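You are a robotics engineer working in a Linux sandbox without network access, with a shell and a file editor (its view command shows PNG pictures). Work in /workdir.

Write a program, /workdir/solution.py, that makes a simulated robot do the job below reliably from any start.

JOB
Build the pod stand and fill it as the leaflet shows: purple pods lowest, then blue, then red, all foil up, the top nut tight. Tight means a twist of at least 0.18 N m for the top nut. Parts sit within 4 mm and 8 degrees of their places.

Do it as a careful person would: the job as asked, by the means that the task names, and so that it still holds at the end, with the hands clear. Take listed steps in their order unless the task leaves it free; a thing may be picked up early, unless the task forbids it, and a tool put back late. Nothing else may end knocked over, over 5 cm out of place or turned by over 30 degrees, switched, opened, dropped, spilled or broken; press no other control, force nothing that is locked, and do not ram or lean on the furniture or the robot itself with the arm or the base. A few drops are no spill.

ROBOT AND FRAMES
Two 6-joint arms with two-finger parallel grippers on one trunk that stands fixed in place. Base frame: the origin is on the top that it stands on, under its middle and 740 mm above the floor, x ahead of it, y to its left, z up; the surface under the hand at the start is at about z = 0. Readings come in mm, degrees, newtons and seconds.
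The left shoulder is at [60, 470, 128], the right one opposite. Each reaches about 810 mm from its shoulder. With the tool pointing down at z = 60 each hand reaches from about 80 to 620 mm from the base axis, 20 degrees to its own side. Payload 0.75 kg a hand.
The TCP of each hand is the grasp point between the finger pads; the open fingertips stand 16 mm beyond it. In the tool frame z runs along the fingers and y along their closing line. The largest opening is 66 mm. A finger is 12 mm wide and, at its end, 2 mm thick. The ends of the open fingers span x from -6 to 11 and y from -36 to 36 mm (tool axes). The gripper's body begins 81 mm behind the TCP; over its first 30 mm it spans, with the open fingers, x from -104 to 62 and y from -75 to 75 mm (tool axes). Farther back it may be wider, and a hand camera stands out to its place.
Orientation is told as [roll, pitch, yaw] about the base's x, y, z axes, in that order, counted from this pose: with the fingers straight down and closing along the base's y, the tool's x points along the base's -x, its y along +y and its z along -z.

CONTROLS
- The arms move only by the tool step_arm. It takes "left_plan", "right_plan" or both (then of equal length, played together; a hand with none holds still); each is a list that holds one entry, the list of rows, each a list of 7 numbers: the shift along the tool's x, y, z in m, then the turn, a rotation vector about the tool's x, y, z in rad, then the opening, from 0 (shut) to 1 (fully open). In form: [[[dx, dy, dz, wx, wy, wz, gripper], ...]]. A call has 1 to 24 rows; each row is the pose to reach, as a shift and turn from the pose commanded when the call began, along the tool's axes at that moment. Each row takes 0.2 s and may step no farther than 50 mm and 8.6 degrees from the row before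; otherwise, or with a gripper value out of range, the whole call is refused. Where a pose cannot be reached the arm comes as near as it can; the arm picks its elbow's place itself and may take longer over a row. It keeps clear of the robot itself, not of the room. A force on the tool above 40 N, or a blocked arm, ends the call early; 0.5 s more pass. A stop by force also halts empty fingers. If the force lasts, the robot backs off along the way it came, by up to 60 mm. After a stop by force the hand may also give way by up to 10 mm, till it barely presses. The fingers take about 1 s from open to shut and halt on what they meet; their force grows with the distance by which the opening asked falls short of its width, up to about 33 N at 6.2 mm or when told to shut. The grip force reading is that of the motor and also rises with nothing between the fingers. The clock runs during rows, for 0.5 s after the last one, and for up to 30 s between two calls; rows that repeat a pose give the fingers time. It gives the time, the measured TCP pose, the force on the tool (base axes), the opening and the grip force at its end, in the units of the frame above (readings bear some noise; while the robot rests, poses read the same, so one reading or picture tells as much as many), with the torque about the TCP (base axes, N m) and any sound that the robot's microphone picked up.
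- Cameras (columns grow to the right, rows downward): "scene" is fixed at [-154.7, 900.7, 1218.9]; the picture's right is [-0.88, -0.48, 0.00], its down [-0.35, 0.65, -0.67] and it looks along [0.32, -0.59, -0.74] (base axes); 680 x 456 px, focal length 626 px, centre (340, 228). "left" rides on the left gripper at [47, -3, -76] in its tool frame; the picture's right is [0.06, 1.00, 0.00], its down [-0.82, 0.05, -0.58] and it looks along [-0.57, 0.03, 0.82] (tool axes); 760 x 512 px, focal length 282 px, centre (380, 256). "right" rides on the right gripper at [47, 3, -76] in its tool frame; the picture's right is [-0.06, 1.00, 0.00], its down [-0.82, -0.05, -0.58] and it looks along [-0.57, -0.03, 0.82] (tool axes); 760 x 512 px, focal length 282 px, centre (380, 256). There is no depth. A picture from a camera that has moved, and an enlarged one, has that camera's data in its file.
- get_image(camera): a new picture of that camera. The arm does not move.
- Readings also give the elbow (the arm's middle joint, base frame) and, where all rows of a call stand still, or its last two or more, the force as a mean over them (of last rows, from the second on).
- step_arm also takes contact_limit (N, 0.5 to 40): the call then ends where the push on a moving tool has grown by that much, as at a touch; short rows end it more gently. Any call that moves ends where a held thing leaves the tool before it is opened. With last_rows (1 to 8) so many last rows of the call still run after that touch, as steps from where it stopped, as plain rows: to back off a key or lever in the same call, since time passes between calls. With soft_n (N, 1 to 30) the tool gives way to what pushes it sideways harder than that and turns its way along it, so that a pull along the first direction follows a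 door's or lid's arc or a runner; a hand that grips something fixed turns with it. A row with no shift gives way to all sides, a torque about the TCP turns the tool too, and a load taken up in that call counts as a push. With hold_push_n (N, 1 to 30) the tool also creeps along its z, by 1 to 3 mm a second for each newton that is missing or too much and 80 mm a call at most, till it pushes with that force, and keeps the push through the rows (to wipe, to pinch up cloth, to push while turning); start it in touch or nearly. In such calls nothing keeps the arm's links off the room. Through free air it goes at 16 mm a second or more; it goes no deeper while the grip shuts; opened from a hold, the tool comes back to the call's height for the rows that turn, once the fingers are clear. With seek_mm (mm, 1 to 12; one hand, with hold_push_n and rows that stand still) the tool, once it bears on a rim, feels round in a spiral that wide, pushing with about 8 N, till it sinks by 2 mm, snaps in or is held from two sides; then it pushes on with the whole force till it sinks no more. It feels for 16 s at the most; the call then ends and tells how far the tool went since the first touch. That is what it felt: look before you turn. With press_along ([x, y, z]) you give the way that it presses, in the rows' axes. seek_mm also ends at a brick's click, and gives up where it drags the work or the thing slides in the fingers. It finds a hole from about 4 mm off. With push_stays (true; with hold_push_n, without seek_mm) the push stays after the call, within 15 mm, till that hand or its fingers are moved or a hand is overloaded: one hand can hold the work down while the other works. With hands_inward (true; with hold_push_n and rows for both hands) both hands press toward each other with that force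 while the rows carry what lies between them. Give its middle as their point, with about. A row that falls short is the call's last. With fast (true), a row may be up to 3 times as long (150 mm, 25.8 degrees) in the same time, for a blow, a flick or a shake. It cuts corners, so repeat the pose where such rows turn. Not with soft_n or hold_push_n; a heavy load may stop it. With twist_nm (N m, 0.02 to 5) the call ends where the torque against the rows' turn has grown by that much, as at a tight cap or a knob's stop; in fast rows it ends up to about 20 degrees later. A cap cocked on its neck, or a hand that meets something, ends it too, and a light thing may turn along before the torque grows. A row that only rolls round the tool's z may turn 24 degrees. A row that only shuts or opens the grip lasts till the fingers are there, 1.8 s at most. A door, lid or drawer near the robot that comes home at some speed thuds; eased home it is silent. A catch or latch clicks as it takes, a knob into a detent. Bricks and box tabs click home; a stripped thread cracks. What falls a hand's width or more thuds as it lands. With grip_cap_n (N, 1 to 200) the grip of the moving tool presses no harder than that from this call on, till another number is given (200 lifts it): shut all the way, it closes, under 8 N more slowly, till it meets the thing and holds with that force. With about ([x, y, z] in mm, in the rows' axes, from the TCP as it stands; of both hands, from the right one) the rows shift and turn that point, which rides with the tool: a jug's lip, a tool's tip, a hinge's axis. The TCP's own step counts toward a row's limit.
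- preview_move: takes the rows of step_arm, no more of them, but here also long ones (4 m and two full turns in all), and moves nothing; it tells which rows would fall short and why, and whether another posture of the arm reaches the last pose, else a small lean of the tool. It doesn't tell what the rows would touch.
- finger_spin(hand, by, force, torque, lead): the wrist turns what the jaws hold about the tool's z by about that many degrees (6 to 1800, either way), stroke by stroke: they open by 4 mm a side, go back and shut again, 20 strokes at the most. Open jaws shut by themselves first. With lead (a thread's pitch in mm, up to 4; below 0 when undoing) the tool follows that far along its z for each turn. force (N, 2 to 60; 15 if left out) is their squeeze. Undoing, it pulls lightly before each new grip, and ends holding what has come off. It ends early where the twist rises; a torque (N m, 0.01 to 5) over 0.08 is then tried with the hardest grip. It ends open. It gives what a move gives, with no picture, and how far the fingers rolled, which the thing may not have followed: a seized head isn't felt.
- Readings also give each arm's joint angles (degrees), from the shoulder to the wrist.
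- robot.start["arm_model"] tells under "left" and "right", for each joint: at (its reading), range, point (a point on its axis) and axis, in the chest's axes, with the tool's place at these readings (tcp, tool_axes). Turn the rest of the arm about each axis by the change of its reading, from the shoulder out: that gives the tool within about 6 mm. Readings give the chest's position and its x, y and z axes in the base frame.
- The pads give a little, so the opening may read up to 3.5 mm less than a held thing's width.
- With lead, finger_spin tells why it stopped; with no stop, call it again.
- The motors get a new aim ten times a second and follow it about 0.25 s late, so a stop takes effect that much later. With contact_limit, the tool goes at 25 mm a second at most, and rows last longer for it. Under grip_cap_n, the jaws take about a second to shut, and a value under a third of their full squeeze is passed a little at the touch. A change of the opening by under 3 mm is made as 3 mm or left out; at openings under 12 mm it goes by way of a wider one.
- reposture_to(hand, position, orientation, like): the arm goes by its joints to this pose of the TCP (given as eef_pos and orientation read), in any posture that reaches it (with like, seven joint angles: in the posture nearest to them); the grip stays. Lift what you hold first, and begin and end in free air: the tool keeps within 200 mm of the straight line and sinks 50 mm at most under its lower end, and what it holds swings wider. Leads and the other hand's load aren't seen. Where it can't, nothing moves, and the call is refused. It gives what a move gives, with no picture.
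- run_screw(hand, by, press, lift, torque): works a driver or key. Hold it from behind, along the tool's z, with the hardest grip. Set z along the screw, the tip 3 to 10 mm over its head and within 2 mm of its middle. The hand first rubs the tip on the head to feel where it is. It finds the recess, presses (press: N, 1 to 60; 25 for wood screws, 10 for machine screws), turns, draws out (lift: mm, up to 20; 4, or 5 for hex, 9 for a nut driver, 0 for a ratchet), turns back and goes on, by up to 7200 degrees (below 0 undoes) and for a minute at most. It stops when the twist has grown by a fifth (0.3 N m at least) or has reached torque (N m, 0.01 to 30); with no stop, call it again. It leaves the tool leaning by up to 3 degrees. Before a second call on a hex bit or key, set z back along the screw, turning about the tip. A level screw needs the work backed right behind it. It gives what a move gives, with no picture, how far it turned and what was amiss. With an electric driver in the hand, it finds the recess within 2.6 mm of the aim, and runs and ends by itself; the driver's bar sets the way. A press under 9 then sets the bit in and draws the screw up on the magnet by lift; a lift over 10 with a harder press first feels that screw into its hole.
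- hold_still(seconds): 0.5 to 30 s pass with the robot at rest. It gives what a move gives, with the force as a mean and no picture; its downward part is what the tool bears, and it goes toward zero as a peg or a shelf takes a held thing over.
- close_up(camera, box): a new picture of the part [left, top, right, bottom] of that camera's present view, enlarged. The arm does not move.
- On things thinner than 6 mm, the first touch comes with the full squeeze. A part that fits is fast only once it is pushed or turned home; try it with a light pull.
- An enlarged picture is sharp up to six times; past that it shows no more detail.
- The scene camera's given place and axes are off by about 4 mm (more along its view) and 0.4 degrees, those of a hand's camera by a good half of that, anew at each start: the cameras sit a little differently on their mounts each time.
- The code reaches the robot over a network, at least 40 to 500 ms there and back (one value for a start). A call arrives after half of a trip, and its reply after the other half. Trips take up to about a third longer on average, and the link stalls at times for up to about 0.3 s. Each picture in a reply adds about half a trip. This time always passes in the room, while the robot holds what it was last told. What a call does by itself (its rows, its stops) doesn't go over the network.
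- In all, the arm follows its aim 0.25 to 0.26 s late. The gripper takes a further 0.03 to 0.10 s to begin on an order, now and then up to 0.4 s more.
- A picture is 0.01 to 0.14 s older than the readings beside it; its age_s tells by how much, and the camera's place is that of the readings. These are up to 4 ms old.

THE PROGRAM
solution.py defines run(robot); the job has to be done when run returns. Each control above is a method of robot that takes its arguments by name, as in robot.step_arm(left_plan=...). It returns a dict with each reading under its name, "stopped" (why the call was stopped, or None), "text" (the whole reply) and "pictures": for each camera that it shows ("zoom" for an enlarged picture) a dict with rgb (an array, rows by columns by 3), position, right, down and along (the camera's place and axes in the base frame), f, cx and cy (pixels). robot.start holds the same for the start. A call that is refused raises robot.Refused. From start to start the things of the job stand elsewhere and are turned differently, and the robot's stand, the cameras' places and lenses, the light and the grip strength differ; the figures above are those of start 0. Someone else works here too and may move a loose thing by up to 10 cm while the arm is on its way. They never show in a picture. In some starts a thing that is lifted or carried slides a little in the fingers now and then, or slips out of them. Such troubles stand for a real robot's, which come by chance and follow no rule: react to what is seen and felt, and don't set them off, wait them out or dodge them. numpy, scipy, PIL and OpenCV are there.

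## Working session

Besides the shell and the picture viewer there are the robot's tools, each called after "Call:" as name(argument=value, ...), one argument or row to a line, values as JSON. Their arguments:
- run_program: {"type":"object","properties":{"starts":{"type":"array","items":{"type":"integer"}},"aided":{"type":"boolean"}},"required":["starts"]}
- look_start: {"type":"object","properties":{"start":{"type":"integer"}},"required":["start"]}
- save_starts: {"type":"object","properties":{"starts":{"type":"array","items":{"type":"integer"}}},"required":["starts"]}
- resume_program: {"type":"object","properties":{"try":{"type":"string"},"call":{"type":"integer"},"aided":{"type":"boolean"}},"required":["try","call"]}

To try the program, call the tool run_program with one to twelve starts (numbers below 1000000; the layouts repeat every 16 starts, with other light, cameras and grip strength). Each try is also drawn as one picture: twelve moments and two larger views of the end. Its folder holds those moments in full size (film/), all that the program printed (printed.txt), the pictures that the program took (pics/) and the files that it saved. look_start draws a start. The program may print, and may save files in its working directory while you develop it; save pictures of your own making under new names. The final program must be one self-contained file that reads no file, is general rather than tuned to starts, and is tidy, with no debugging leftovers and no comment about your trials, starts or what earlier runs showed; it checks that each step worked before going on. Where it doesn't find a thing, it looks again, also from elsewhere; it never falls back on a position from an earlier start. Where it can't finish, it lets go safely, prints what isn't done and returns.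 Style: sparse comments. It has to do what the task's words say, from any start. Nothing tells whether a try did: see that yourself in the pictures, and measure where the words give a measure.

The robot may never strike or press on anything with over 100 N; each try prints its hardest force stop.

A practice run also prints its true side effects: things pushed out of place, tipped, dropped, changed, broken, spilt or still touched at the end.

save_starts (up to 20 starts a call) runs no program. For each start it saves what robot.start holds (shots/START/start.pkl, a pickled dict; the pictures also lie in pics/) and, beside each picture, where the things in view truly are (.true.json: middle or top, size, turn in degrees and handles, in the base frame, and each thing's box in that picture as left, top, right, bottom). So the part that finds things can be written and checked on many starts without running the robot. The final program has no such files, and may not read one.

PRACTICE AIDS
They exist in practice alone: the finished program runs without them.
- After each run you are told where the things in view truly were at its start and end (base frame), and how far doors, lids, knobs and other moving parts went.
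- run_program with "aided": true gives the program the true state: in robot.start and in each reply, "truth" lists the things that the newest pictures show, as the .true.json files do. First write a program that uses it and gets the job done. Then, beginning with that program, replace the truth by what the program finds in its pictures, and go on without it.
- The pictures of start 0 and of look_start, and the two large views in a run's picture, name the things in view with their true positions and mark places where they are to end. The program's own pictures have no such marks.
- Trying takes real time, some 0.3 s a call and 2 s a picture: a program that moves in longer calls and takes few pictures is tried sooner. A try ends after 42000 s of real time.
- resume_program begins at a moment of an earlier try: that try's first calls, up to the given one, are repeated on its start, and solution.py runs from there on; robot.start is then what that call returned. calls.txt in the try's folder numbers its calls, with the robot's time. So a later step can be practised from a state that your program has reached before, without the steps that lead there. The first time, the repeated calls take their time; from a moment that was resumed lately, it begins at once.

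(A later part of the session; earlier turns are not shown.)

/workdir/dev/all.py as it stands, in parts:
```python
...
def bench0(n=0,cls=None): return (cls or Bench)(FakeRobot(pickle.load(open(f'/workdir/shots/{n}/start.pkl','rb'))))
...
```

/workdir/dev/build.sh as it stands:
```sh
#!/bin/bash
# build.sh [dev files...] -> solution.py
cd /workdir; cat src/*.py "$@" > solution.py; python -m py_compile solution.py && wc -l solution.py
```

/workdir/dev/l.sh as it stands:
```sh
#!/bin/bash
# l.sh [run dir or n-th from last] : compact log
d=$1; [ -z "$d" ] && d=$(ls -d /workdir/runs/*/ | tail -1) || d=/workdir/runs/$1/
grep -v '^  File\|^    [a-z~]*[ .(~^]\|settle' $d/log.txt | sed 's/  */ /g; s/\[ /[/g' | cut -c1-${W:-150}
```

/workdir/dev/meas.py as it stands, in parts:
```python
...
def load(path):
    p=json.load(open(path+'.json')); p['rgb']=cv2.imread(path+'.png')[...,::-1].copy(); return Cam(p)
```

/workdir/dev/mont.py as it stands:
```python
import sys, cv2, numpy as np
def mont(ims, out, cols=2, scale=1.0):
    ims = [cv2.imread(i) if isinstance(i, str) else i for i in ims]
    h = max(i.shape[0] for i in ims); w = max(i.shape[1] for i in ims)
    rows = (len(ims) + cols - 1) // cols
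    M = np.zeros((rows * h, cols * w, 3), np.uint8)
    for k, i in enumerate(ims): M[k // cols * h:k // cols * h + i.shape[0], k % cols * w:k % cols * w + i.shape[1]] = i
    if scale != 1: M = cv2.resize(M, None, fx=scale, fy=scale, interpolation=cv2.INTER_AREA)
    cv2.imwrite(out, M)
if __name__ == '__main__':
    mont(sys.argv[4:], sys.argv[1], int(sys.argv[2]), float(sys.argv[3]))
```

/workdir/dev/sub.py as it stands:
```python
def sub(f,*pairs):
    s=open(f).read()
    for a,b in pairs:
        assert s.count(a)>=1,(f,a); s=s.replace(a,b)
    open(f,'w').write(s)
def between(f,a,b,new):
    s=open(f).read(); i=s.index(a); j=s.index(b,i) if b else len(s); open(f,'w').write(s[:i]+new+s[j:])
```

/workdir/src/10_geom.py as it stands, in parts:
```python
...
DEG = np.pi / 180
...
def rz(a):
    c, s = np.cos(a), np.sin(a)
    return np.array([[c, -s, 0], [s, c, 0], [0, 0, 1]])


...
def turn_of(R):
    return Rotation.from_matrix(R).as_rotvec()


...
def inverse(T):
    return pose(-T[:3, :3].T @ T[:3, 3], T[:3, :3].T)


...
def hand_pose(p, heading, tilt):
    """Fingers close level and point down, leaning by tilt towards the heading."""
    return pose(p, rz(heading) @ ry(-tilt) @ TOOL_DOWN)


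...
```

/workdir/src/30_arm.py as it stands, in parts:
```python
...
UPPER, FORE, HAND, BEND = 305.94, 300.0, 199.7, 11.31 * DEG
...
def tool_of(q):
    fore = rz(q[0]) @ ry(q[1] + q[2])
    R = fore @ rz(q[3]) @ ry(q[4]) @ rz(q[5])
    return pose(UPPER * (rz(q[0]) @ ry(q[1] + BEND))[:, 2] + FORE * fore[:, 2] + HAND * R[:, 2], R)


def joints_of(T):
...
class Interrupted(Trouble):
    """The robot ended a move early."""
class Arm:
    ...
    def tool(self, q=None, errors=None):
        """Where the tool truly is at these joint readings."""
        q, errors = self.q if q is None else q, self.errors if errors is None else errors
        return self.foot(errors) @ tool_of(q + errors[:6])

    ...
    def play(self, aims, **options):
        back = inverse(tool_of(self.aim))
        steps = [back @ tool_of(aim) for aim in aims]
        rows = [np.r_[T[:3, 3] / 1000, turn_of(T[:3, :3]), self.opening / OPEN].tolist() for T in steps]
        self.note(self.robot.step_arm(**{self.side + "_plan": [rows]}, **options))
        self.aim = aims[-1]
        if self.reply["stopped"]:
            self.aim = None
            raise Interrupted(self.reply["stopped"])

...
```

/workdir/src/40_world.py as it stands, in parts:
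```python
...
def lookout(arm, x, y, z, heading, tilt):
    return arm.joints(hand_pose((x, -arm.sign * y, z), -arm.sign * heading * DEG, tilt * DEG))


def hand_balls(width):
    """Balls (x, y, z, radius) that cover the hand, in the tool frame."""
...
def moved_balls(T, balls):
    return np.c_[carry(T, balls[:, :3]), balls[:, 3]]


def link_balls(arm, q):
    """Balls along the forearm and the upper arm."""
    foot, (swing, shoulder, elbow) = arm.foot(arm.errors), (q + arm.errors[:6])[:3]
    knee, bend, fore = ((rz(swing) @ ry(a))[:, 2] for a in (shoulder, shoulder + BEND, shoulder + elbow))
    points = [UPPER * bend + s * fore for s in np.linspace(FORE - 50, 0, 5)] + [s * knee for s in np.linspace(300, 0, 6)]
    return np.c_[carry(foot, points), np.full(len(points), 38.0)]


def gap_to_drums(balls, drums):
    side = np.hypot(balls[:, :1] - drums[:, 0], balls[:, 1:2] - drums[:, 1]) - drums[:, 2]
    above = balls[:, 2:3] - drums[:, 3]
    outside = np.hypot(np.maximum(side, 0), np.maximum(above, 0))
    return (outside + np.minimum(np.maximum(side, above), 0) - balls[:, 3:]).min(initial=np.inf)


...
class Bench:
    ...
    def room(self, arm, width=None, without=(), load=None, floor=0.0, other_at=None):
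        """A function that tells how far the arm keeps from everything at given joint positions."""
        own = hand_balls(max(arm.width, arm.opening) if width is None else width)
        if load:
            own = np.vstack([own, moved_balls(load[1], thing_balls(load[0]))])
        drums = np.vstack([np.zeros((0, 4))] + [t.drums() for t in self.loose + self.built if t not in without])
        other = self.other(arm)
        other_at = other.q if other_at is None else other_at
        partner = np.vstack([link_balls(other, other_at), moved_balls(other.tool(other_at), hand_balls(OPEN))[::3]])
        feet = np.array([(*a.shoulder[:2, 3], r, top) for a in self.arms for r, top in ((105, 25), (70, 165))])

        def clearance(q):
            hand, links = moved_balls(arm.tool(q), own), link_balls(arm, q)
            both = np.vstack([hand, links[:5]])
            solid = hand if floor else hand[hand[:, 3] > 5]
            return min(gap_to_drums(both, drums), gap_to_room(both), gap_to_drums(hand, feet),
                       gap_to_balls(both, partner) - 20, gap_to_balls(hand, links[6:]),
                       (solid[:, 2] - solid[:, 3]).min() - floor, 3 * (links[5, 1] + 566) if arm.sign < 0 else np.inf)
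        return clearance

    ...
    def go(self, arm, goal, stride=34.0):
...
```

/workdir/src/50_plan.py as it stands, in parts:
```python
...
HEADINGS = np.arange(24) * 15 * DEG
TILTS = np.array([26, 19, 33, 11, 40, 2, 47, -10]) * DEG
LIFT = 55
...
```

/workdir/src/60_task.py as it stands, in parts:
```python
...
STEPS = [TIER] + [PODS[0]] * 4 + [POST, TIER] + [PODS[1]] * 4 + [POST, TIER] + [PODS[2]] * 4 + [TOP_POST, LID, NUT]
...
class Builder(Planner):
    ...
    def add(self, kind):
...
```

```bash
cd /workdir; cat dev/all.py; cat dev/p1.py; W=220 dev/l.sh 018_start0 | tail -40; ls runs
```

```text
import sys,pickle,time,glob,json; sys.path.insert(0,'/workdir/dev')
from mont import mont
for f in sorted(glob.glob('/workdir/src/*.py')): exec(compile(open(f).read(),f,'exec'))
np.set_printoptions(suppress=True,precision=2,linewidth=200)
def draw(v,fits,text=True):
    im=np.ascontiguousarray(v.rgb[...,::-1])
    for f in fits:
        r=f.kind.shape.outline(carry(inverse(f.T),v.T[:3,3])); P=carry(f.T,r[:,:3]); P=P[v.shows(P)]
        uv=v.project(P)[0]
        for p in uv-.5: cv2.circle(im,(int(p[0]*16),int(p[1]*16)),8,(0,255,255),-1,cv2.LINE_AA,4)
        if text and len(uv): cv2.putText(im,f'{f.kind.name[:6]} {getattr(f,"good",0):.2f}',tuple(int(a) for a in uv.min(0)),0,.5,(255,255,255),1,cv2.LINE_AA)
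    return im
class FakeRobot:
    def __init__(s,start): s.start=start
def bench0(n=0,cls=None): return (cls or Bench)(FakeRobot(pickle.load(open(f'/workdir/shots/{n}/start.pkl','rb'))))
KN={k.name:k for k in KINDS}
def load_all(path):
    out=[]
    with open(path,'rb') as f:
        while True:
            try: out.append(pickle.load(f))
            except EOFError: return out
def view_of(d,rgb=None):
    rgb=cv2.imdecode(d['png'],1) if rgb is None else rgb
    v=View(dict(f=d['f'],cx=d['centre'][0],cy=d['centre'][1],rgb=rgb,position=d['T'][:3,3],right=d['T'][:3,0],down=d['T'][:3,1],along=d['T'][:3,2]),d['white']); v.fingers=[(finger_shape(d['width']),d['tool'])]; v.d=d
    v.built=[Thing(KN[k],T,s) for k,T,s in d['built']]; v.loose=[Thing(KN[k],T,s) for k,T,s in d['loose']]; return v
def mmdeg(d): return np.r_[d[:3], np.degrees(d[3:])]
def bright(im,top=150): return (255*np.clip(im/top,0,1)**.8).astype(np.uint8)
exec(open('/workdir/dev/all.py').read())
for n in (0,3,6):
    o=pickle.load(open(f'runs/010_start{n}/out.pkl','rb')); b=bench0(n,Builder); K={k.name:k for k in KINDS}
    b.loose=[Thing(K[k],T,s) for k,T,s in o['things'] if s>70]; base=next(t for t in b.loose if t.kind is BASE); b.loose.remove(base); b.built=[base]; t0=time.time(); s=''
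    for kind in STEPS:
        seats=b.seats_for(kind); opts=[(row,t) for t in b.loose if t.kind is kind for row in b.grip_options(t,seats)[:1]]
        if not opts: print('NO',kind.name); t=next(t for t in b.loose if t.kind is kind); b.loose.remove(t); t.T=seats[0].T; b.built.append(t); continue
        (c,arm,tilt,h),t=min(opts,key=lambda o:o[0][0]); arm.held=t; arm.grasp=inverse(GRIPS[kind].hand(t.T,h+yaw_of(t.T),tilt))@t.T; b.loose.remove(t)
        seat=b.seating(arm,seats); s+=f'{kind.name[:4]} {arm.side[0]}{tilt/DEG:.0f} {c:.1f}; '; t.T=seat.T; b.built.append(t); arm.held=None
    print(s,round(time.time()-t0))
 #76 touch [0.2 -0.5 0.7 -0.1 -0.1 -0.2] w 37.2 gf 7.2 F [1.2 -0.9 2.2] M [14. 3. -4.]
 #77 touch [0.5 -0.5 1.1 -0.1 -0.1 -0.2] w 37.2 gf 6.6 F [-0.6 -1.4 2.6] M [13. 3. -4.]
 #78 set_fingers w 47.0 gf 0.0 F [0.5 -2.3 2.8] M [7. 8. -5.]
 #80 set_fingers w 66.0 gf 0.2 F [4.6 -8.5 -0.2] M [-4. -3. 7.]
 fit#81 confirm purple pod good 0.96 seen 0.72 size 242 d [0.6 -1.1 -0.4 1.1 0.8 -0. ]
== purple pod #81 t 155.8
 fit#83 sight purple pod good 0.80 seen 1.00 size 307 d [-0. -0. 0.3 0.2 0.1 -0. ]
 #87 set_fingers w 37.2 gf 6.9 F [1.5 -7.5 0.4] M [5. 1. -8.]
 #88 take purple pod [186.4 -77.9] left tilt 19 w 37.2 q [-77.1 31.3 72.8 0.9 55.5 -6.7]
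 fit#91 sight_held purple pod good 0.90 seen 0.96 size 461 d [-0.3 1.3 1.6 0.4 0.3 0. ]
 fit#91 sight_stand stand good 0.86 seen 0.47 size 1110 d [0.1 -0.5 0.8 0.2 0. -0.1]
 #94 touch [0.5 0.1 1. -0. -0.2 0.4] w 37.2 gf 7.5 F [1.8 -0.6 2.7] M [9. 10. -9.]
 #95 touch [0.7 -0.1 1.7 -0. -0.1 0.3] w 37.2 gf 7.1 F [0.1 -0.5 4.9] M [14. 3. 6.]
 #96 set_fingers w 47.3 gf 0.1 F [0.5 -2.2 2.3] M [11. 5. 5.]
 #98 set_fingers w 66.0 gf 0.1 F [-0.2 0.5 -3.9] M [-8. -7. 9.]
 fit#99 confirm purple pod good 0.99 seen 0.72 size 234 d [0.1 -0.2 0.4 0.4 1. -0. ]
== purple pod #99 t 184.9
 fit#102 sight purple pod good 0.80 seen 1.00 size 318 d [-0.2 -0.1 0.1 -0.3 0.3 -0. ]
 #106 set_fingers w 37.2 gf 4.9 F [0.4 1.2 0.7] M [-1. 6. -2.]
 #107 take purple pod [473.8 -210.1] right tilt 19 w 37.2 q [30.7 17.2 96.1 5.4 45.4 -14.2]
 fit#109 sight_held purple pod good 0.88 seen 1.00 size 498 d [-0.5 -0.8 1.2 -1.5 1. -0. ]
 fit#109 sight_stand stand good 0.71 seen 0.60 size 1856 d [-0.6 -1.6 0.7 -0.1 -0. -0.4]
 #114 touch [0.3 0.1 1. 0. -0.3 0.2] w 37.2 gf 5.4 F [0.7 0. 2. ] M [-12. 3. -8.]
 #115 touch [-0.1 0.2 1.8 -0.1 0. 0.2] w 37.2 gf 5.8 F [0.4 -1.2 4.3] M [-8. 4. 6.]
 #116 set_fingers w 47.3 gf 0.0 F [-0.2 1.2 2.2] M [-2. 4. 5.]
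 #118 set_fingers w 66.0 gf 0.0 F [2.8 5.3 -1.8] M [-10. 8. -7.]
 fit#119 confirm purple pod good 0.99 seen 0.71 size 243 d [0.3 0.5 -0.2 -0.8 0.5 -0. ]
== purple pod #119 t 216.8
 fit#121 sight purple pod good 0.77 seen 1.00 size 310 d [0.1 -0.1 0.6 -0.4 -0.4 0. ]
 !#122 step_arm None ["right hand out of reach, approached as far as the arm can: row 4 (row 4: the arm would meet the robot's body; short by 7.0 mm and 0.0 degrees)"]
 !#125 step_arm None ["right hand out of reach, approached as far as the arm can: row 3 (row 3: the arm would meet the robot's body; short by 6.0 mm and 0.0 degrees)"]
 !#127 step_arm None ["right hand out of reach, approached as far as the arm can: row 4 (row 4: the arm would meet the robot's body; short by 3.0 mm and 0.0 degrees)"]
 !#128 step_arm None ["right hand out of reach, approached as far as the arm can: row 5 (row 5: the arm would meet the robot's body; short by 5.0 mm and 0.0 degrees)"]
 #130 set_fingers w 0.0 gf 6.4 F [2.7 0.4 1.8] M [-1. 5. 9.]
 #130 take raised Trouble: the fingers missed the purple pod
Traceback (most recent call last):
<run_path>.Trouble: the fingers missed the purple pod

002_start1
003_start2
004_start2
005_start2
006_start13
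006_start2
007_start0
007_start5
008_start2
009_start0
009_start7
010_start0
010_start3
010_start6
011_start3
012_start3
013_start0
014_start0
015_start0
016_start0
017_start0
018_start0
```

View /workdir/start0/pics/000_scene.png

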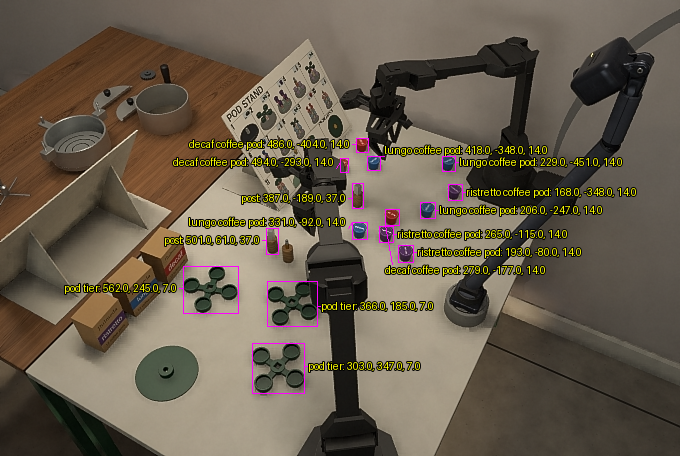

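```bash
cd /workdir && cat > dev/x2.py <<'EOF'

def main(b):
    arm = b.arms[1]; out = []
    b.go(arm, lookout(arm, 290, -300, 200, 35, 0))
    back = inverse(arm.shoulder @ tool_of(arm.aim))
    for swing in (48, 5, 90):
      for z in ((17, 70) if swing == 48 else (17,)):
        for tilt in (-10, 2, 11, 26):
          for h in (0, 45, 90, 135, 180) if swing == 48 else (0, 90, 180):
            rs = np.linspace(300, 93, 24); d = rz(swing * DEG)[:, 0]
            Ts = [back @ hand_pose(np.array([60, -470, z]) + r * d, (swing + min(h, 160)) * DEG, tilt * DEG) for r in rs]
            rows = [np.r_[T[:3, 3] / 1000, turn_of(T[:3, :3]), 0.8].tolist() for T in Ts]
            try: r = b.robot.r.preview_move(right_plan=[rows]); t = r['text']
            except Exception as e: t = 'EXC ' + str(e)
            out.append((swing, z, tilt, h, t))
    pickle.dump(out, open('out.pkl', 'wb')); print(out[0][-1][:600]); print(r.keys())
EOF
dev/build.sh dev/hook.py dev/x2.py
```

```text
1404 solution.py
```

Call:
run_program(
  starts=[0],
)

```text
start 0: the program ran to its end; ended at 7 s after 66 calls; force stops 0; side effects: none; picture: runs/019_start0/film.png
truly, at the start (base frame, mm): pod tier middle [366.0, 185.0, 7.0], turned -3.0 degrees; ristretto coffee pod middle [265.0, -115.0, 14.0], turned 4.0 degrees; ristretto coffee pod middle [193.0, -80.0, 14.0], turned 123.0 degrees; ristretto coffee pod middle [479.0, -211.0, 14.0], turned -130.0 degrees; ristretto coffee pod middle [168.0, -348.0, 14.0], turned 158.0 degrees; post middle [387.0, -189.0, 37.0], turned 75.0 degrees; pod tier middle [303.0, 347.0, 7.0], turned -97.0 degrees; lungo coffee pod middle [331.0, -92.0, 14.0], turned 9.0 degrees; lungo coffee pod middle [418.0, -348.0, 14.0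], turned -103.0 degrees; lungo coffee pod middle [206.0, -247.0, 14.0], turned 91.0 degrees; lungo coffee pod middle [229.0, -451.0, 14.0], turned -118.0 degrees; post middle [501.0, 61.0, 37.0], turned 17.0 degrees; pod tier middle [562.0, 245.0, 7.0], turned -73.0 degrees; decaf coffee pod middle [494.0, -293.0, 14.0], turned 30.0 degrees; decaf coffee pod middle [486.0, -404.0, 14.0], turned 140.0 degrees; decaf coffee pod middle [279.0, -177.0, 14.0], turned -3.0 degrees
truly, at the end (base frame, mm): pod tier middle [366.0, 185.0, 7.0], turned -3.0 degrees; ristretto coffee pod middle [265.0, -115.0, 14.0], turned 4.0 degrees; ristretto coffee pod middle [193.0, -80.0, 14.0], turned 123.0 degrees; ristretto coffee pod middle [479.0, -211.0, 14.0], turned -130.0 degrees; ristretto coffee pod middle [168.0, -348.0, 14.0], turned 158.0 degrees; post middle [387.0, -189.0, 37.0], turned 75.0 degrees; pod tier middle [303.0, 347.0, 7.0], turned -97.0 degrees; lungo coffee pod middle [331.0, -92.0, 14.0], turned 9.0 degrees; lungo coffee pod middle [418.0, -348.0, 14.0], turned -103.0 degrees; lungo coffee pod middle [206.0, -247.0, 14.0], turned 91.0 degrees; lungo coffee pod middle [229.0, -451.0, 14.0], turned -118.0 degrees; post middle [501.0, 61.0, 37.0], turned 17.0 degrees; pod tier middle [562.0, 245.0, 7.0], turned -73.0 degrees; decaf coffee pod middle [234.0, 191.0, 14.0], turned 44.0 degrees; decaf coffee pod middle [494.0, -293.0, 14.0], turned 30.0 degrees; decaf coffee pod middle [486.0, -404.0, 14.0], turned 140.0 degrees
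right hand would fall short: row 21, 22, 23, 24 (row 21: the arm would meet the robot's body; short by 9.0 mm and 0.0 degrees; no clear posture reaches the last pose from here)
dict_keys(['stopped', 'text', 'right hand would fall short', 'pictures'])
```

```bash
cd /workdir && cat > dev/x2b.py <<'EOF'
exec(open('/workdir/dev/all.py').read())
import re
out=pickle.load(open('runs/019_start0/out.pkl','rb')); b=bench0(0); arm=b.arms[1]
rs=np.linspace(300,93,24)
for swing,z,tilt,h,t in out:
    m=re.search(r'row (\d+)',t)
    if not m: print(swing,z,tilt,h,'free',t[:60]); continue
    k=int(m.group(1))-1; sh=re.search(r'short by ([\d.]+)',t).group(1); why=re.search(r': ([^;:]*);',t).group(1)
    r=rs[k]+float(sh); d=rz(swing*DEG)[:,0]
    T=hand_pose(np.array([0,0,z-128])+r*d,(swing+min(h,160))*DEG,tilt*DEG); q=joints_of(T)
    w=T[:3,3]-HAND*T[:3,2]
    print(swing,z,tilt,h,'r',round(r),why[-18:],'wrist',round(np.hypot(*w[:2])),round(w[2]+128),np.round(q/DEG))
EOF
python dev/x2b.py
```

```text
48 17 -10 0 r 129 t the robot's body wrist 164 214 [ 48. -19. 156.  -0.  54.   0.]
48 17 -10 45 r 161 t the robot's body wrist 187 214 [ 56. -15. 152.  -8.  51. -32.]
48 17 -10 90 r 177 t the robot's body wrist 180 214 [ 59. -16. 153. -14.  46. -69.]
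48 17 -10 135 r 184 t the robot's body wrist 161 214 [  57.  -20.  156.  -13.   38. -116.]
48 17 -10 180 r 187 t the robot's body wrist 155 214 [  52.  -21.  157.   -7.   35. -150.]
48 17 2 0 r 141 t the robot's body wrist 134 217 [ 48. -27. 161.   0.  45.  -0.]
48 17 2 45 r 172 t the robot's body wrist 167 217 [ 46. -19. 155.   2.  43. -48.]
48 17 2 90 r 177 t the robot's body wrist 177 217 [ 46. -17. 153.   3.  44. -94.]
48 17 2 135 r 175 t the robot's body wrist 180 217 [  46.  -17.  153.    2.   45. -138.]
48 17 2 180 r 155 t the robot's body wrist 162 217 [  47.  -21.  156.    1.   47. -161.]
48 17 11 0 r 189 t the robot's body wrist 151 213 [ 48. -22. 158.   0.  33.  -0.]
48 17 11 45 r 179 t the robot's body wrist 154 213 [ 38. -21. 158.  15.  38. -66.]
48 17 11 90 r 177 t the robot's body wrist 181 213 [  36.  -16.  153.   15.   46. -113.]
48 17 11 135 r 167 t the robot's body wrist 196 213 [  40.  -13.  150.    8.   52. -149.]
48 17 11 180 r 143 t the robot's body wrist 179 213 [  44.  -16.  153.    4.   54. -167.]
48 17 26 0 r 210 t the robot's body wrist 122 196 [ 48. -25. 165.   0.  14.  -0.]
48 17 26 45 r 199 t the robot's body wrist 150 196 [  24.  -18.  160.   43.   37. -104.]
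48 17 26 90 r 186 t the robot's body wrist 206 196 [  23.   -7.  149.   30.   54. -136.]
48 17 26 135 r 154 t the robot's body wrist 225 196 [  32.   -4.  146.   14.   62. -160.]
48 17 26 180 r 132 t the robot's body wrist 216 196 [  40.   -5.  147.    6.   64. -172.]
48 70 -10 0 r 126 t the robot's body wrist 161 267 [ 48. -30. 150.  -0.  70.  -0.]
48 70 -10 45 r 149 t the robot's body wrist 175 267 [ 56. -27. 148.  -7.  67. -34.]
48 70 -10 90 r 164 t the robot's body wrist 168 267 [ 60. -28. 149. -11.  62. -73.]
48 70 -10 135 r 162 t the robot's body wrist 140 267 [  58.  -36.  153.  -10.   57. -120.]
48 70 -10 180 r 146 t the robot's body wrist 114 267 [  54.  -43.  157.   -5.   57. -152.]
48 70 2 0 r 127 t the robot's body wrist 120 270 [ 48. -41. 156.   0.  64.  -0.]
48 70 2 45 r 152 t the robot's body wrist 147 270 [ 46. -34. 152.   2.  61. -48.]
48 70 2 90 r 165 t the robot's body wrist 165 270 [ 46. -29. 149.   2.  60. -94.]
48 70 2 135 r 157 t the robot's body wrist 162 270 [  46.  -30.  150.    2.   62. -137.]
48 70 2 180 r 138 t the robot's body wrist 145 270 [  47.  -35.  152.    1.   64. -161.]
48 70 11 0 r 129 t the robot's body wrist 91 266 [ 48. -50. 160.  -0.  59.   0.]
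48 70 11 45 r 156 t the robot's body wrist 132 266 [ 36. -38. 155.  11.  57. -62.]
48 70 11 90 r 165 t the robot's body wrist 169 266 [  35.  -28.  149.   12.   62. -109.]
48 70 11 135 r 154 t the robot's body wrist 183 266 [  40.  -25.  147.    7.   67. -147.]
48 70 11 180 r 135 t the robot's body wrist 171 266 [  44.  -27.  149.    3.   69. -166.]
48 70 26 0 r 144 t the robot's body wrist 56 249 [ 48. -61. 166.   0.  49.  -0.]
48 70 26 45 r 164 t the robot's body wrist 119 249 [ 17. -39. 159.  30.  57. -92.]
48 70 26 90 r 167 t the robot's body wrist 189 249 [  20.  -21.  148.   25.   68. -130.]
48 70 26 135 r 150 t the robot's body wrist 221 249 [  32.  -14.  142.   13.   76. -157.]
48 70 26 180 r 136 t the robot's body wrist 220 249 [  40.  -14.  142.    5.   78. -170.]
5 17 -10 0 r 128 t the robot's body wrist 163 214 [  5. -20. 156.  -0.  54.   0.]
5 17 -10 90 r 172 t the robot's body wrist 175 214 [ 16. -17. 154. -14.  46. -69.]
5 17 -10 180 r 186 t the robot's body wrist 154 214 [   9.  -22.  158.   -7.   35. -150.]
5 17 2 0 r 158 t the robot's body wrist 151 217 [  5. -23. 158.   0.  43.  -0.]
5 17 2 90 r 172 t the robot's body wrist 172 217 [  3. -18. 154.   3.  44. -94.]
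5 17 2 180 r 155 t the robot's body wrist 162 217 [   4.  -21.  156.    1.   47. -161.]
5 17 11 0 r 181 t the robot's body wrist 143 213 [  5. -24. 159.   0.  34.  -0.]
5 17 11 90 r 182 t the robot's body wrist 186 213 [  -7.  -15.  152.   15.   46. -113.]
5 17 11 180 r 141 t the robot's body wrist 177 213 [   1.  -16.  153.    4.   54. -167.]
5 17 26 0 r 204 t the robot's body wrist 116 196 [  5. -26. 166.   0.  15.  -0.]
5 17 26 90 r 184 t the robot's body wrist 204 196 [ -20.   -8.  150.   29.   54. -136.]
5 17 26 180 r 130 t the robot's body wrist 214 196 [  -3.   -6.  148.    6.   64. -172.]
90 17 -10 0 r 127 t the robot's body wrist 162 214 [ 90. -20. 156.  -0.  54.  -0.]
90 17 -10 90 r 186 t the robot's body wrist 189 214 [101. -14. 151. -14.  46. -69.]
90 17 -10 180 r 344 s at the shoulder) wrist 312 214 [  92.    6.  127.   -6.   38. -153.]
90 17 2 0 r 166 t the robot's body wrist 159 217 [ 90. -21. 156.   0.  43.   0.]
90 17 2 90 r 176 t the robot's body wrist 176 217 [ 88. -17. 153.   3.  44. -94.]
90 17 2 180 r 341 s at the shoulder) wrist 348 217 [  90.   11.  119.    1.   52. -161.]
90 17 11 0 r 186 t the robot's body wrist 148 213 [ 90. -23. 159.   0.  33.   0.]
90 17 11 90 r 173 t the robot's body wrist 177 213 [  78.  -16.  153.   15.   46. -113.]
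90 17 11 180 r 339 s at the shoulder) wrist 375 213 [  88.   16.  113.    4.   62. -164.]
90 17 26 0 r 203 t the robot's body wrist 115 196 [ 90. -27. 166.  -0.  15.   0.]
90 17 26 90 r 175 t the robot's body wrist 196 196 [  63.   -9.  151.   29.   54. -137.]
90 17 26 180 r 337 s at the shoulder) wrist 420 196 [  86.   25.  102.    7.   79. -167.]
```

```bash
cd /workdir && cat > dev/x2c.py <<'EOF'
exec(open('/workdir/dev/all.py').read())
import re
out=pickle.load(open('runs/019_start0/out.pkl','rb')); b=bench0(0); arm=b.arms[1]
rs=np.linspace(300,93,24); own=hand_balls(53); R=[]
for swing,z,tilt,h,t in out:
    if 'body' not in t: continue
    k=int(re.search(r'row (\d+)',t).group(1))-1; sh=re.search(r'short by ([\d.]+)',t).group(1)
    r=rs[k]+float(sh); d=rz(swing*DEG)[:,0]
    T=hand_pose(np.array([0,0,z])+r*d,(swing+min(h,160))*DEG,tilt*DEG); B=moved_balls(T,own)
    g=[gap_to_drums(B,np.array([[0,0,0,top]])) for top in (25,80,130,170)]
    i=np.argmin(np.hypot(B[:,0],B[:,1])-B[:,3]+1000*(B[:,2]-B[:,3]>165))
    R.append(g); print(swing,z,tilt,h,round(r),np.round(g),np.round(own[i]),round(B[i,2]))
print(np.max(R,0))
EOF
python dev/x2c.py | cut -c1-80 | awk 'NR%2==0 || NR>58'
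```

```text
48 17 -10 45 161 [123. 114. 112. 112.] [ 11.  64. -89.  17.] 107
48 17 -10 135 184 [123.  96.  89.  89.] [ -80.   13. -121.   32.] 122
48 17 2 0 141 [97. 72. 70. 70.] [ 48.   0. -84.  20.] 99
48 17 2 90 177 [122.  99.  96.  96.] [-11.  64. -89.  17.] 106
48 17 2 180 155 [109.  69.  49.  49.] [ -80.   13. -121.   32.] 141
48 17 11 45 179 [123. 102. 100. 100.] [ 11.  64. -89.  17.] 102
48 17 11 135 167 [133. 109.  92.  90.] [ -80.   13. -121.   32.] 151
48 17 26 0 210 [118. 110.  96.  82.] [   0.    0. -200.   43.] 196
48 17 26 90 186 [130. 110. 108. 108.] [-11.  64. -89.  17.] 102
48 17 26 180 132 [115. 104.  82.  78.] [ -80.   13. -121.   32.] 161
48 70 -10 45 149 [126. 112. 104. 101.] [ 11.  64. -89.  17.] 160
48 70 -10 135 162 [137. 108.  80.  71.] [ -80.   13. -121.   32.] 175
48 70 2 0 127 [126.  85.  59.  56.] [ 48.   0. -84.  20.] 152
48 70 2 90 165 [135. 112.  88.  84.] [-11.  64. -89.  17.] 159
48 70 2 180 138 [130.  98.  58.  36.] [ -80.   13. -121.   32.] 194
48 70 11 45 156 [128. 104.  81.  78.] [ 11.  64. -89.  17.] 155
48 70 11 135 154 [133. 120. 100.  83.] [-11.  64. -89.  17.] 159
48 70 26 0 144 [98. 58. 44. 43.] [   0.    0. -145.   43.] 200
48 70 26 90 167 [135. 114.  93.  90.] [-11.  64. -89.  17.] 155
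48 70 26 180 136 [123. 119. 109.  90.] [-4. 28. 16.  0.] 57
5 17 -10 90 172 [118.  94.  91.  91.] [ 11.  64. -89.  17.] 107
5 17 2 0 158 [110.  89.  87.  87.] [ 48.   0. -84.  20.] 99
5 17 2 180 155 [109.  69.  49.  49.] [ -80.   13. -121.   32.] 141
5 17 11 90 182 [127. 104. 101. 101.] [-11.  64. -89.  17.] 106
5 17 26 0 204 [112. 104.  91.  76.] [   0.    0. -200.   43.] 196
5 17 26 180 130 [113. 103.  80.  76.] [ -80.   13. -121.   32.] 161
90 17 -10 90 186 [130. 108. 105. 105.] [ 11.  64. -89.  17.] 107
90 17 2 90 176 [122.  98.  95.  95.] [-11.  64. -89.  17.] 106
90 17 11 90 173 [119.  95.  92.  92.] [-11.  64. -89.  17.] 106
90 17 26 0 203 [112. 103.  90.  75.] [   0.    0. -200.   43.] 196
90 17 26 90 175 [121. 100.  98.  98.] [-11.  64. -89.  17.] 102
[136.59 122.38 120.62 111.52]
```

```bash
cd /workdir && python - <<'EOF'
import sys; sys.path.insert(0,'dev')
from sub import *
sub('src/30_arm.py',('''        if self.reply["stopped"]:
            self.aim = None
            raise Interrupted(self.reply["stopped"])''','''        if self.reply["stopped"] or "out of reach" in self.reply["text"]:
            self.aim = None
            raise Interrupted(self.reply["stopped"] or "a pose is out of reach")'''))
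sub('src/40_world.py',('((105, 25), (70, 165))','((108, 25), (90, 165))'),
('''            hand, links = moved_balls(arm.tool(q), own), link_balls(arm, q)
''','''            H = arm.tool(q)
            hand, links = moved_balls(H, own), link_balls(arm, q)
'''),
('''gap_to_drums(hand, feet),
''','''gap_to_drums(hand, feet),
                       gap_to_drums(moved_balls(H, RAIL_ENDS), feet[1::2]),
'''),
('''FIXED = ''','''RAIL_ENDS = np.array([(0, 64, -89, 46), (0, -64, -89, 46)], float)  # the robot keeps these farther from its body
FIXED = '''))
sub('src/50_plan.py',('47, -10])','47, -10, -20])'))
EOF
python dev/p1.py; cat > dev/r.py <<'EOF'

RESUME = ('018_start0', 119)
def main(b):
    for kind in STEPS[len(b.built) - 1:]: b.add(kind)
EOF
dev/build.sh dev/hook.py dev/r.py
```

```text
tier l19 3.2; purp l26 0.4; purp l19 0.4; purp r19 0.4; purp r26 4.0; post l19 0.3; tier l11 1.5; blue r19 0.6; blue r19 0.8; blue r19 1.1; blue r19 3.8; post r19 0.6; tier l19 1.7; red  r19 0.6; red  r19 0.8; red  r19 0.9; red  r33 1.0; top  l26 1.1; lid l19 0.6; nut r40 5.8;  36
tier l19 3.4; purp l26 0.4; purp l19 0.5; purp r19 1.1; purp r33 7.2; post r19 0.3; tier r26 0.9; blue r19 0.4; blue r19 0.9; blue r19 0.9; blue r19 1.4; post r19 0.6; tier l19 1.6; red  l26 0.4; red  l19 0.7; red  r19 1.0; red  r19 1.7; top  r26 1.5; lid l19 0.6; nut r26 5.6;  40
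tier l19 3.3; purp l26 0.4; purp r19 0.6; purp r19 0.7; purp r19 1.0; post l26 0.2; tier l11 1.6; blue r19 0.7; blue r19 0.8; blue r19 1.0; blue r19 1.1; post r26 0.5; tier l19 1.6; red  r26 0.6; red  r19 0.9; red  r19 1.2; red  r26 2.7; top  r33 1.6; lid l19 0.5; nut r33 6.4;  32
1395 solution.py
```

Call:
resume_program(
  try="018_start0",
  call=119,
  aided=true,
)

```text
start 0: the program ran to its end; ended at 779 s after 327 calls; force stops 0; side effects: none; picture: runs/020_start0/film.png
truly, at the start (base frame, mm): pod tier middle [366.0, 185.0, 7.0], turned -3.0 degrees; ristretto coffee pod middle [265.0, -115.0, 14.0], turned 4.0 degrees; ristretto coffee pod middle [193.0, -80.0, 14.0], turned 123.0 degrees; ristretto coffee pod middle [479.0, -211.0, 14.0], turned -130.0 degrees; ristretto coffee pod middle [168.0, -348.0, 14.0], turned 158.0 degrees; post middle [387.0, -189.0, 37.0], turned 75.0 degrees; pod tier middle [303.0, 347.0, 7.0], turned -97.0 degrees; lungo coffee pod middle [331.0, -92.0, 14.0], turned 9.0 degrees; lungo coffee pod middle [418.0, -348.0, 14.0], turned -103.0 degrees; lungo coffee pod middle [206.0, -247.0, 14.0], turned 91.0 degrees; lungo coffee pod middle [229.0, -451.0, 14.0], turned -118.0 degrees; post middle [501.0, 61.0, 37.0], turned 17.0 degrees; pod tier middle [562.0, 245.0, 7.0], turned -73.0 degrees; decaf coffee pod middle [494.0, -293.0, 14.0], turned 30.0 degrees; decaf coffee pod middle [486.0, -404.0, 14.0], turned 140.0 degrees; decaf coffee pod middle [279.0, -177.0, 14.0], turned -3.0 degrees
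truly, at the end (base frame, mm): pod tier middle [345.0, 20.0, 81.0], turned 0.0 degrees; ristretto coffee pod middle [344.0, -29.0, 34.0], turned 17.0 degrees; ristretto coffee pod middle [347.0, 67.0, 34.0], turned 138.0 degrees; ristretto coffee pod middle [393.0, 18.0, 34.0], turned -118.0 degrees; ristretto coffee pod middle [298.0, 22.0, 34.0], turned 65.0 degrees; post middle [345.0, 20.0, 125.0], turned 90.0 degrees; pod tier middle [346.0, 20.0, 139.0], turned -180.0 degrees; lungo coffee pod middle [346.0, 67.0, 92.0], turned -102.0 degrees; lungo coffee pod middle [298.0, 20.0, 92.0], turned 54.0 degrees; lungo coffee pod middle [394.0, 20.0, 92.0], turned 150.0 degrees; post middle [345.0, 20.0, 67.0], turned 0.0 degrees; pod tier middle [345.0, 20.0, 23.0], turned -92.0 degrees; decaf coffee pod middle [394.0, 19.0, 149.0], turned 102.0 degrees; decaf coffee pod middle [346.0, -28.0, 149.0], turned 45.0 degrees; decaf coffee pod middle [299.0, 20.0, 150.0], turned 157.0 degrees; decaf coffee pod middle [346.0, 67.0, 150.0], turned 12.0 degrees
FAILED 20 Trouble the nut is not where it was
```

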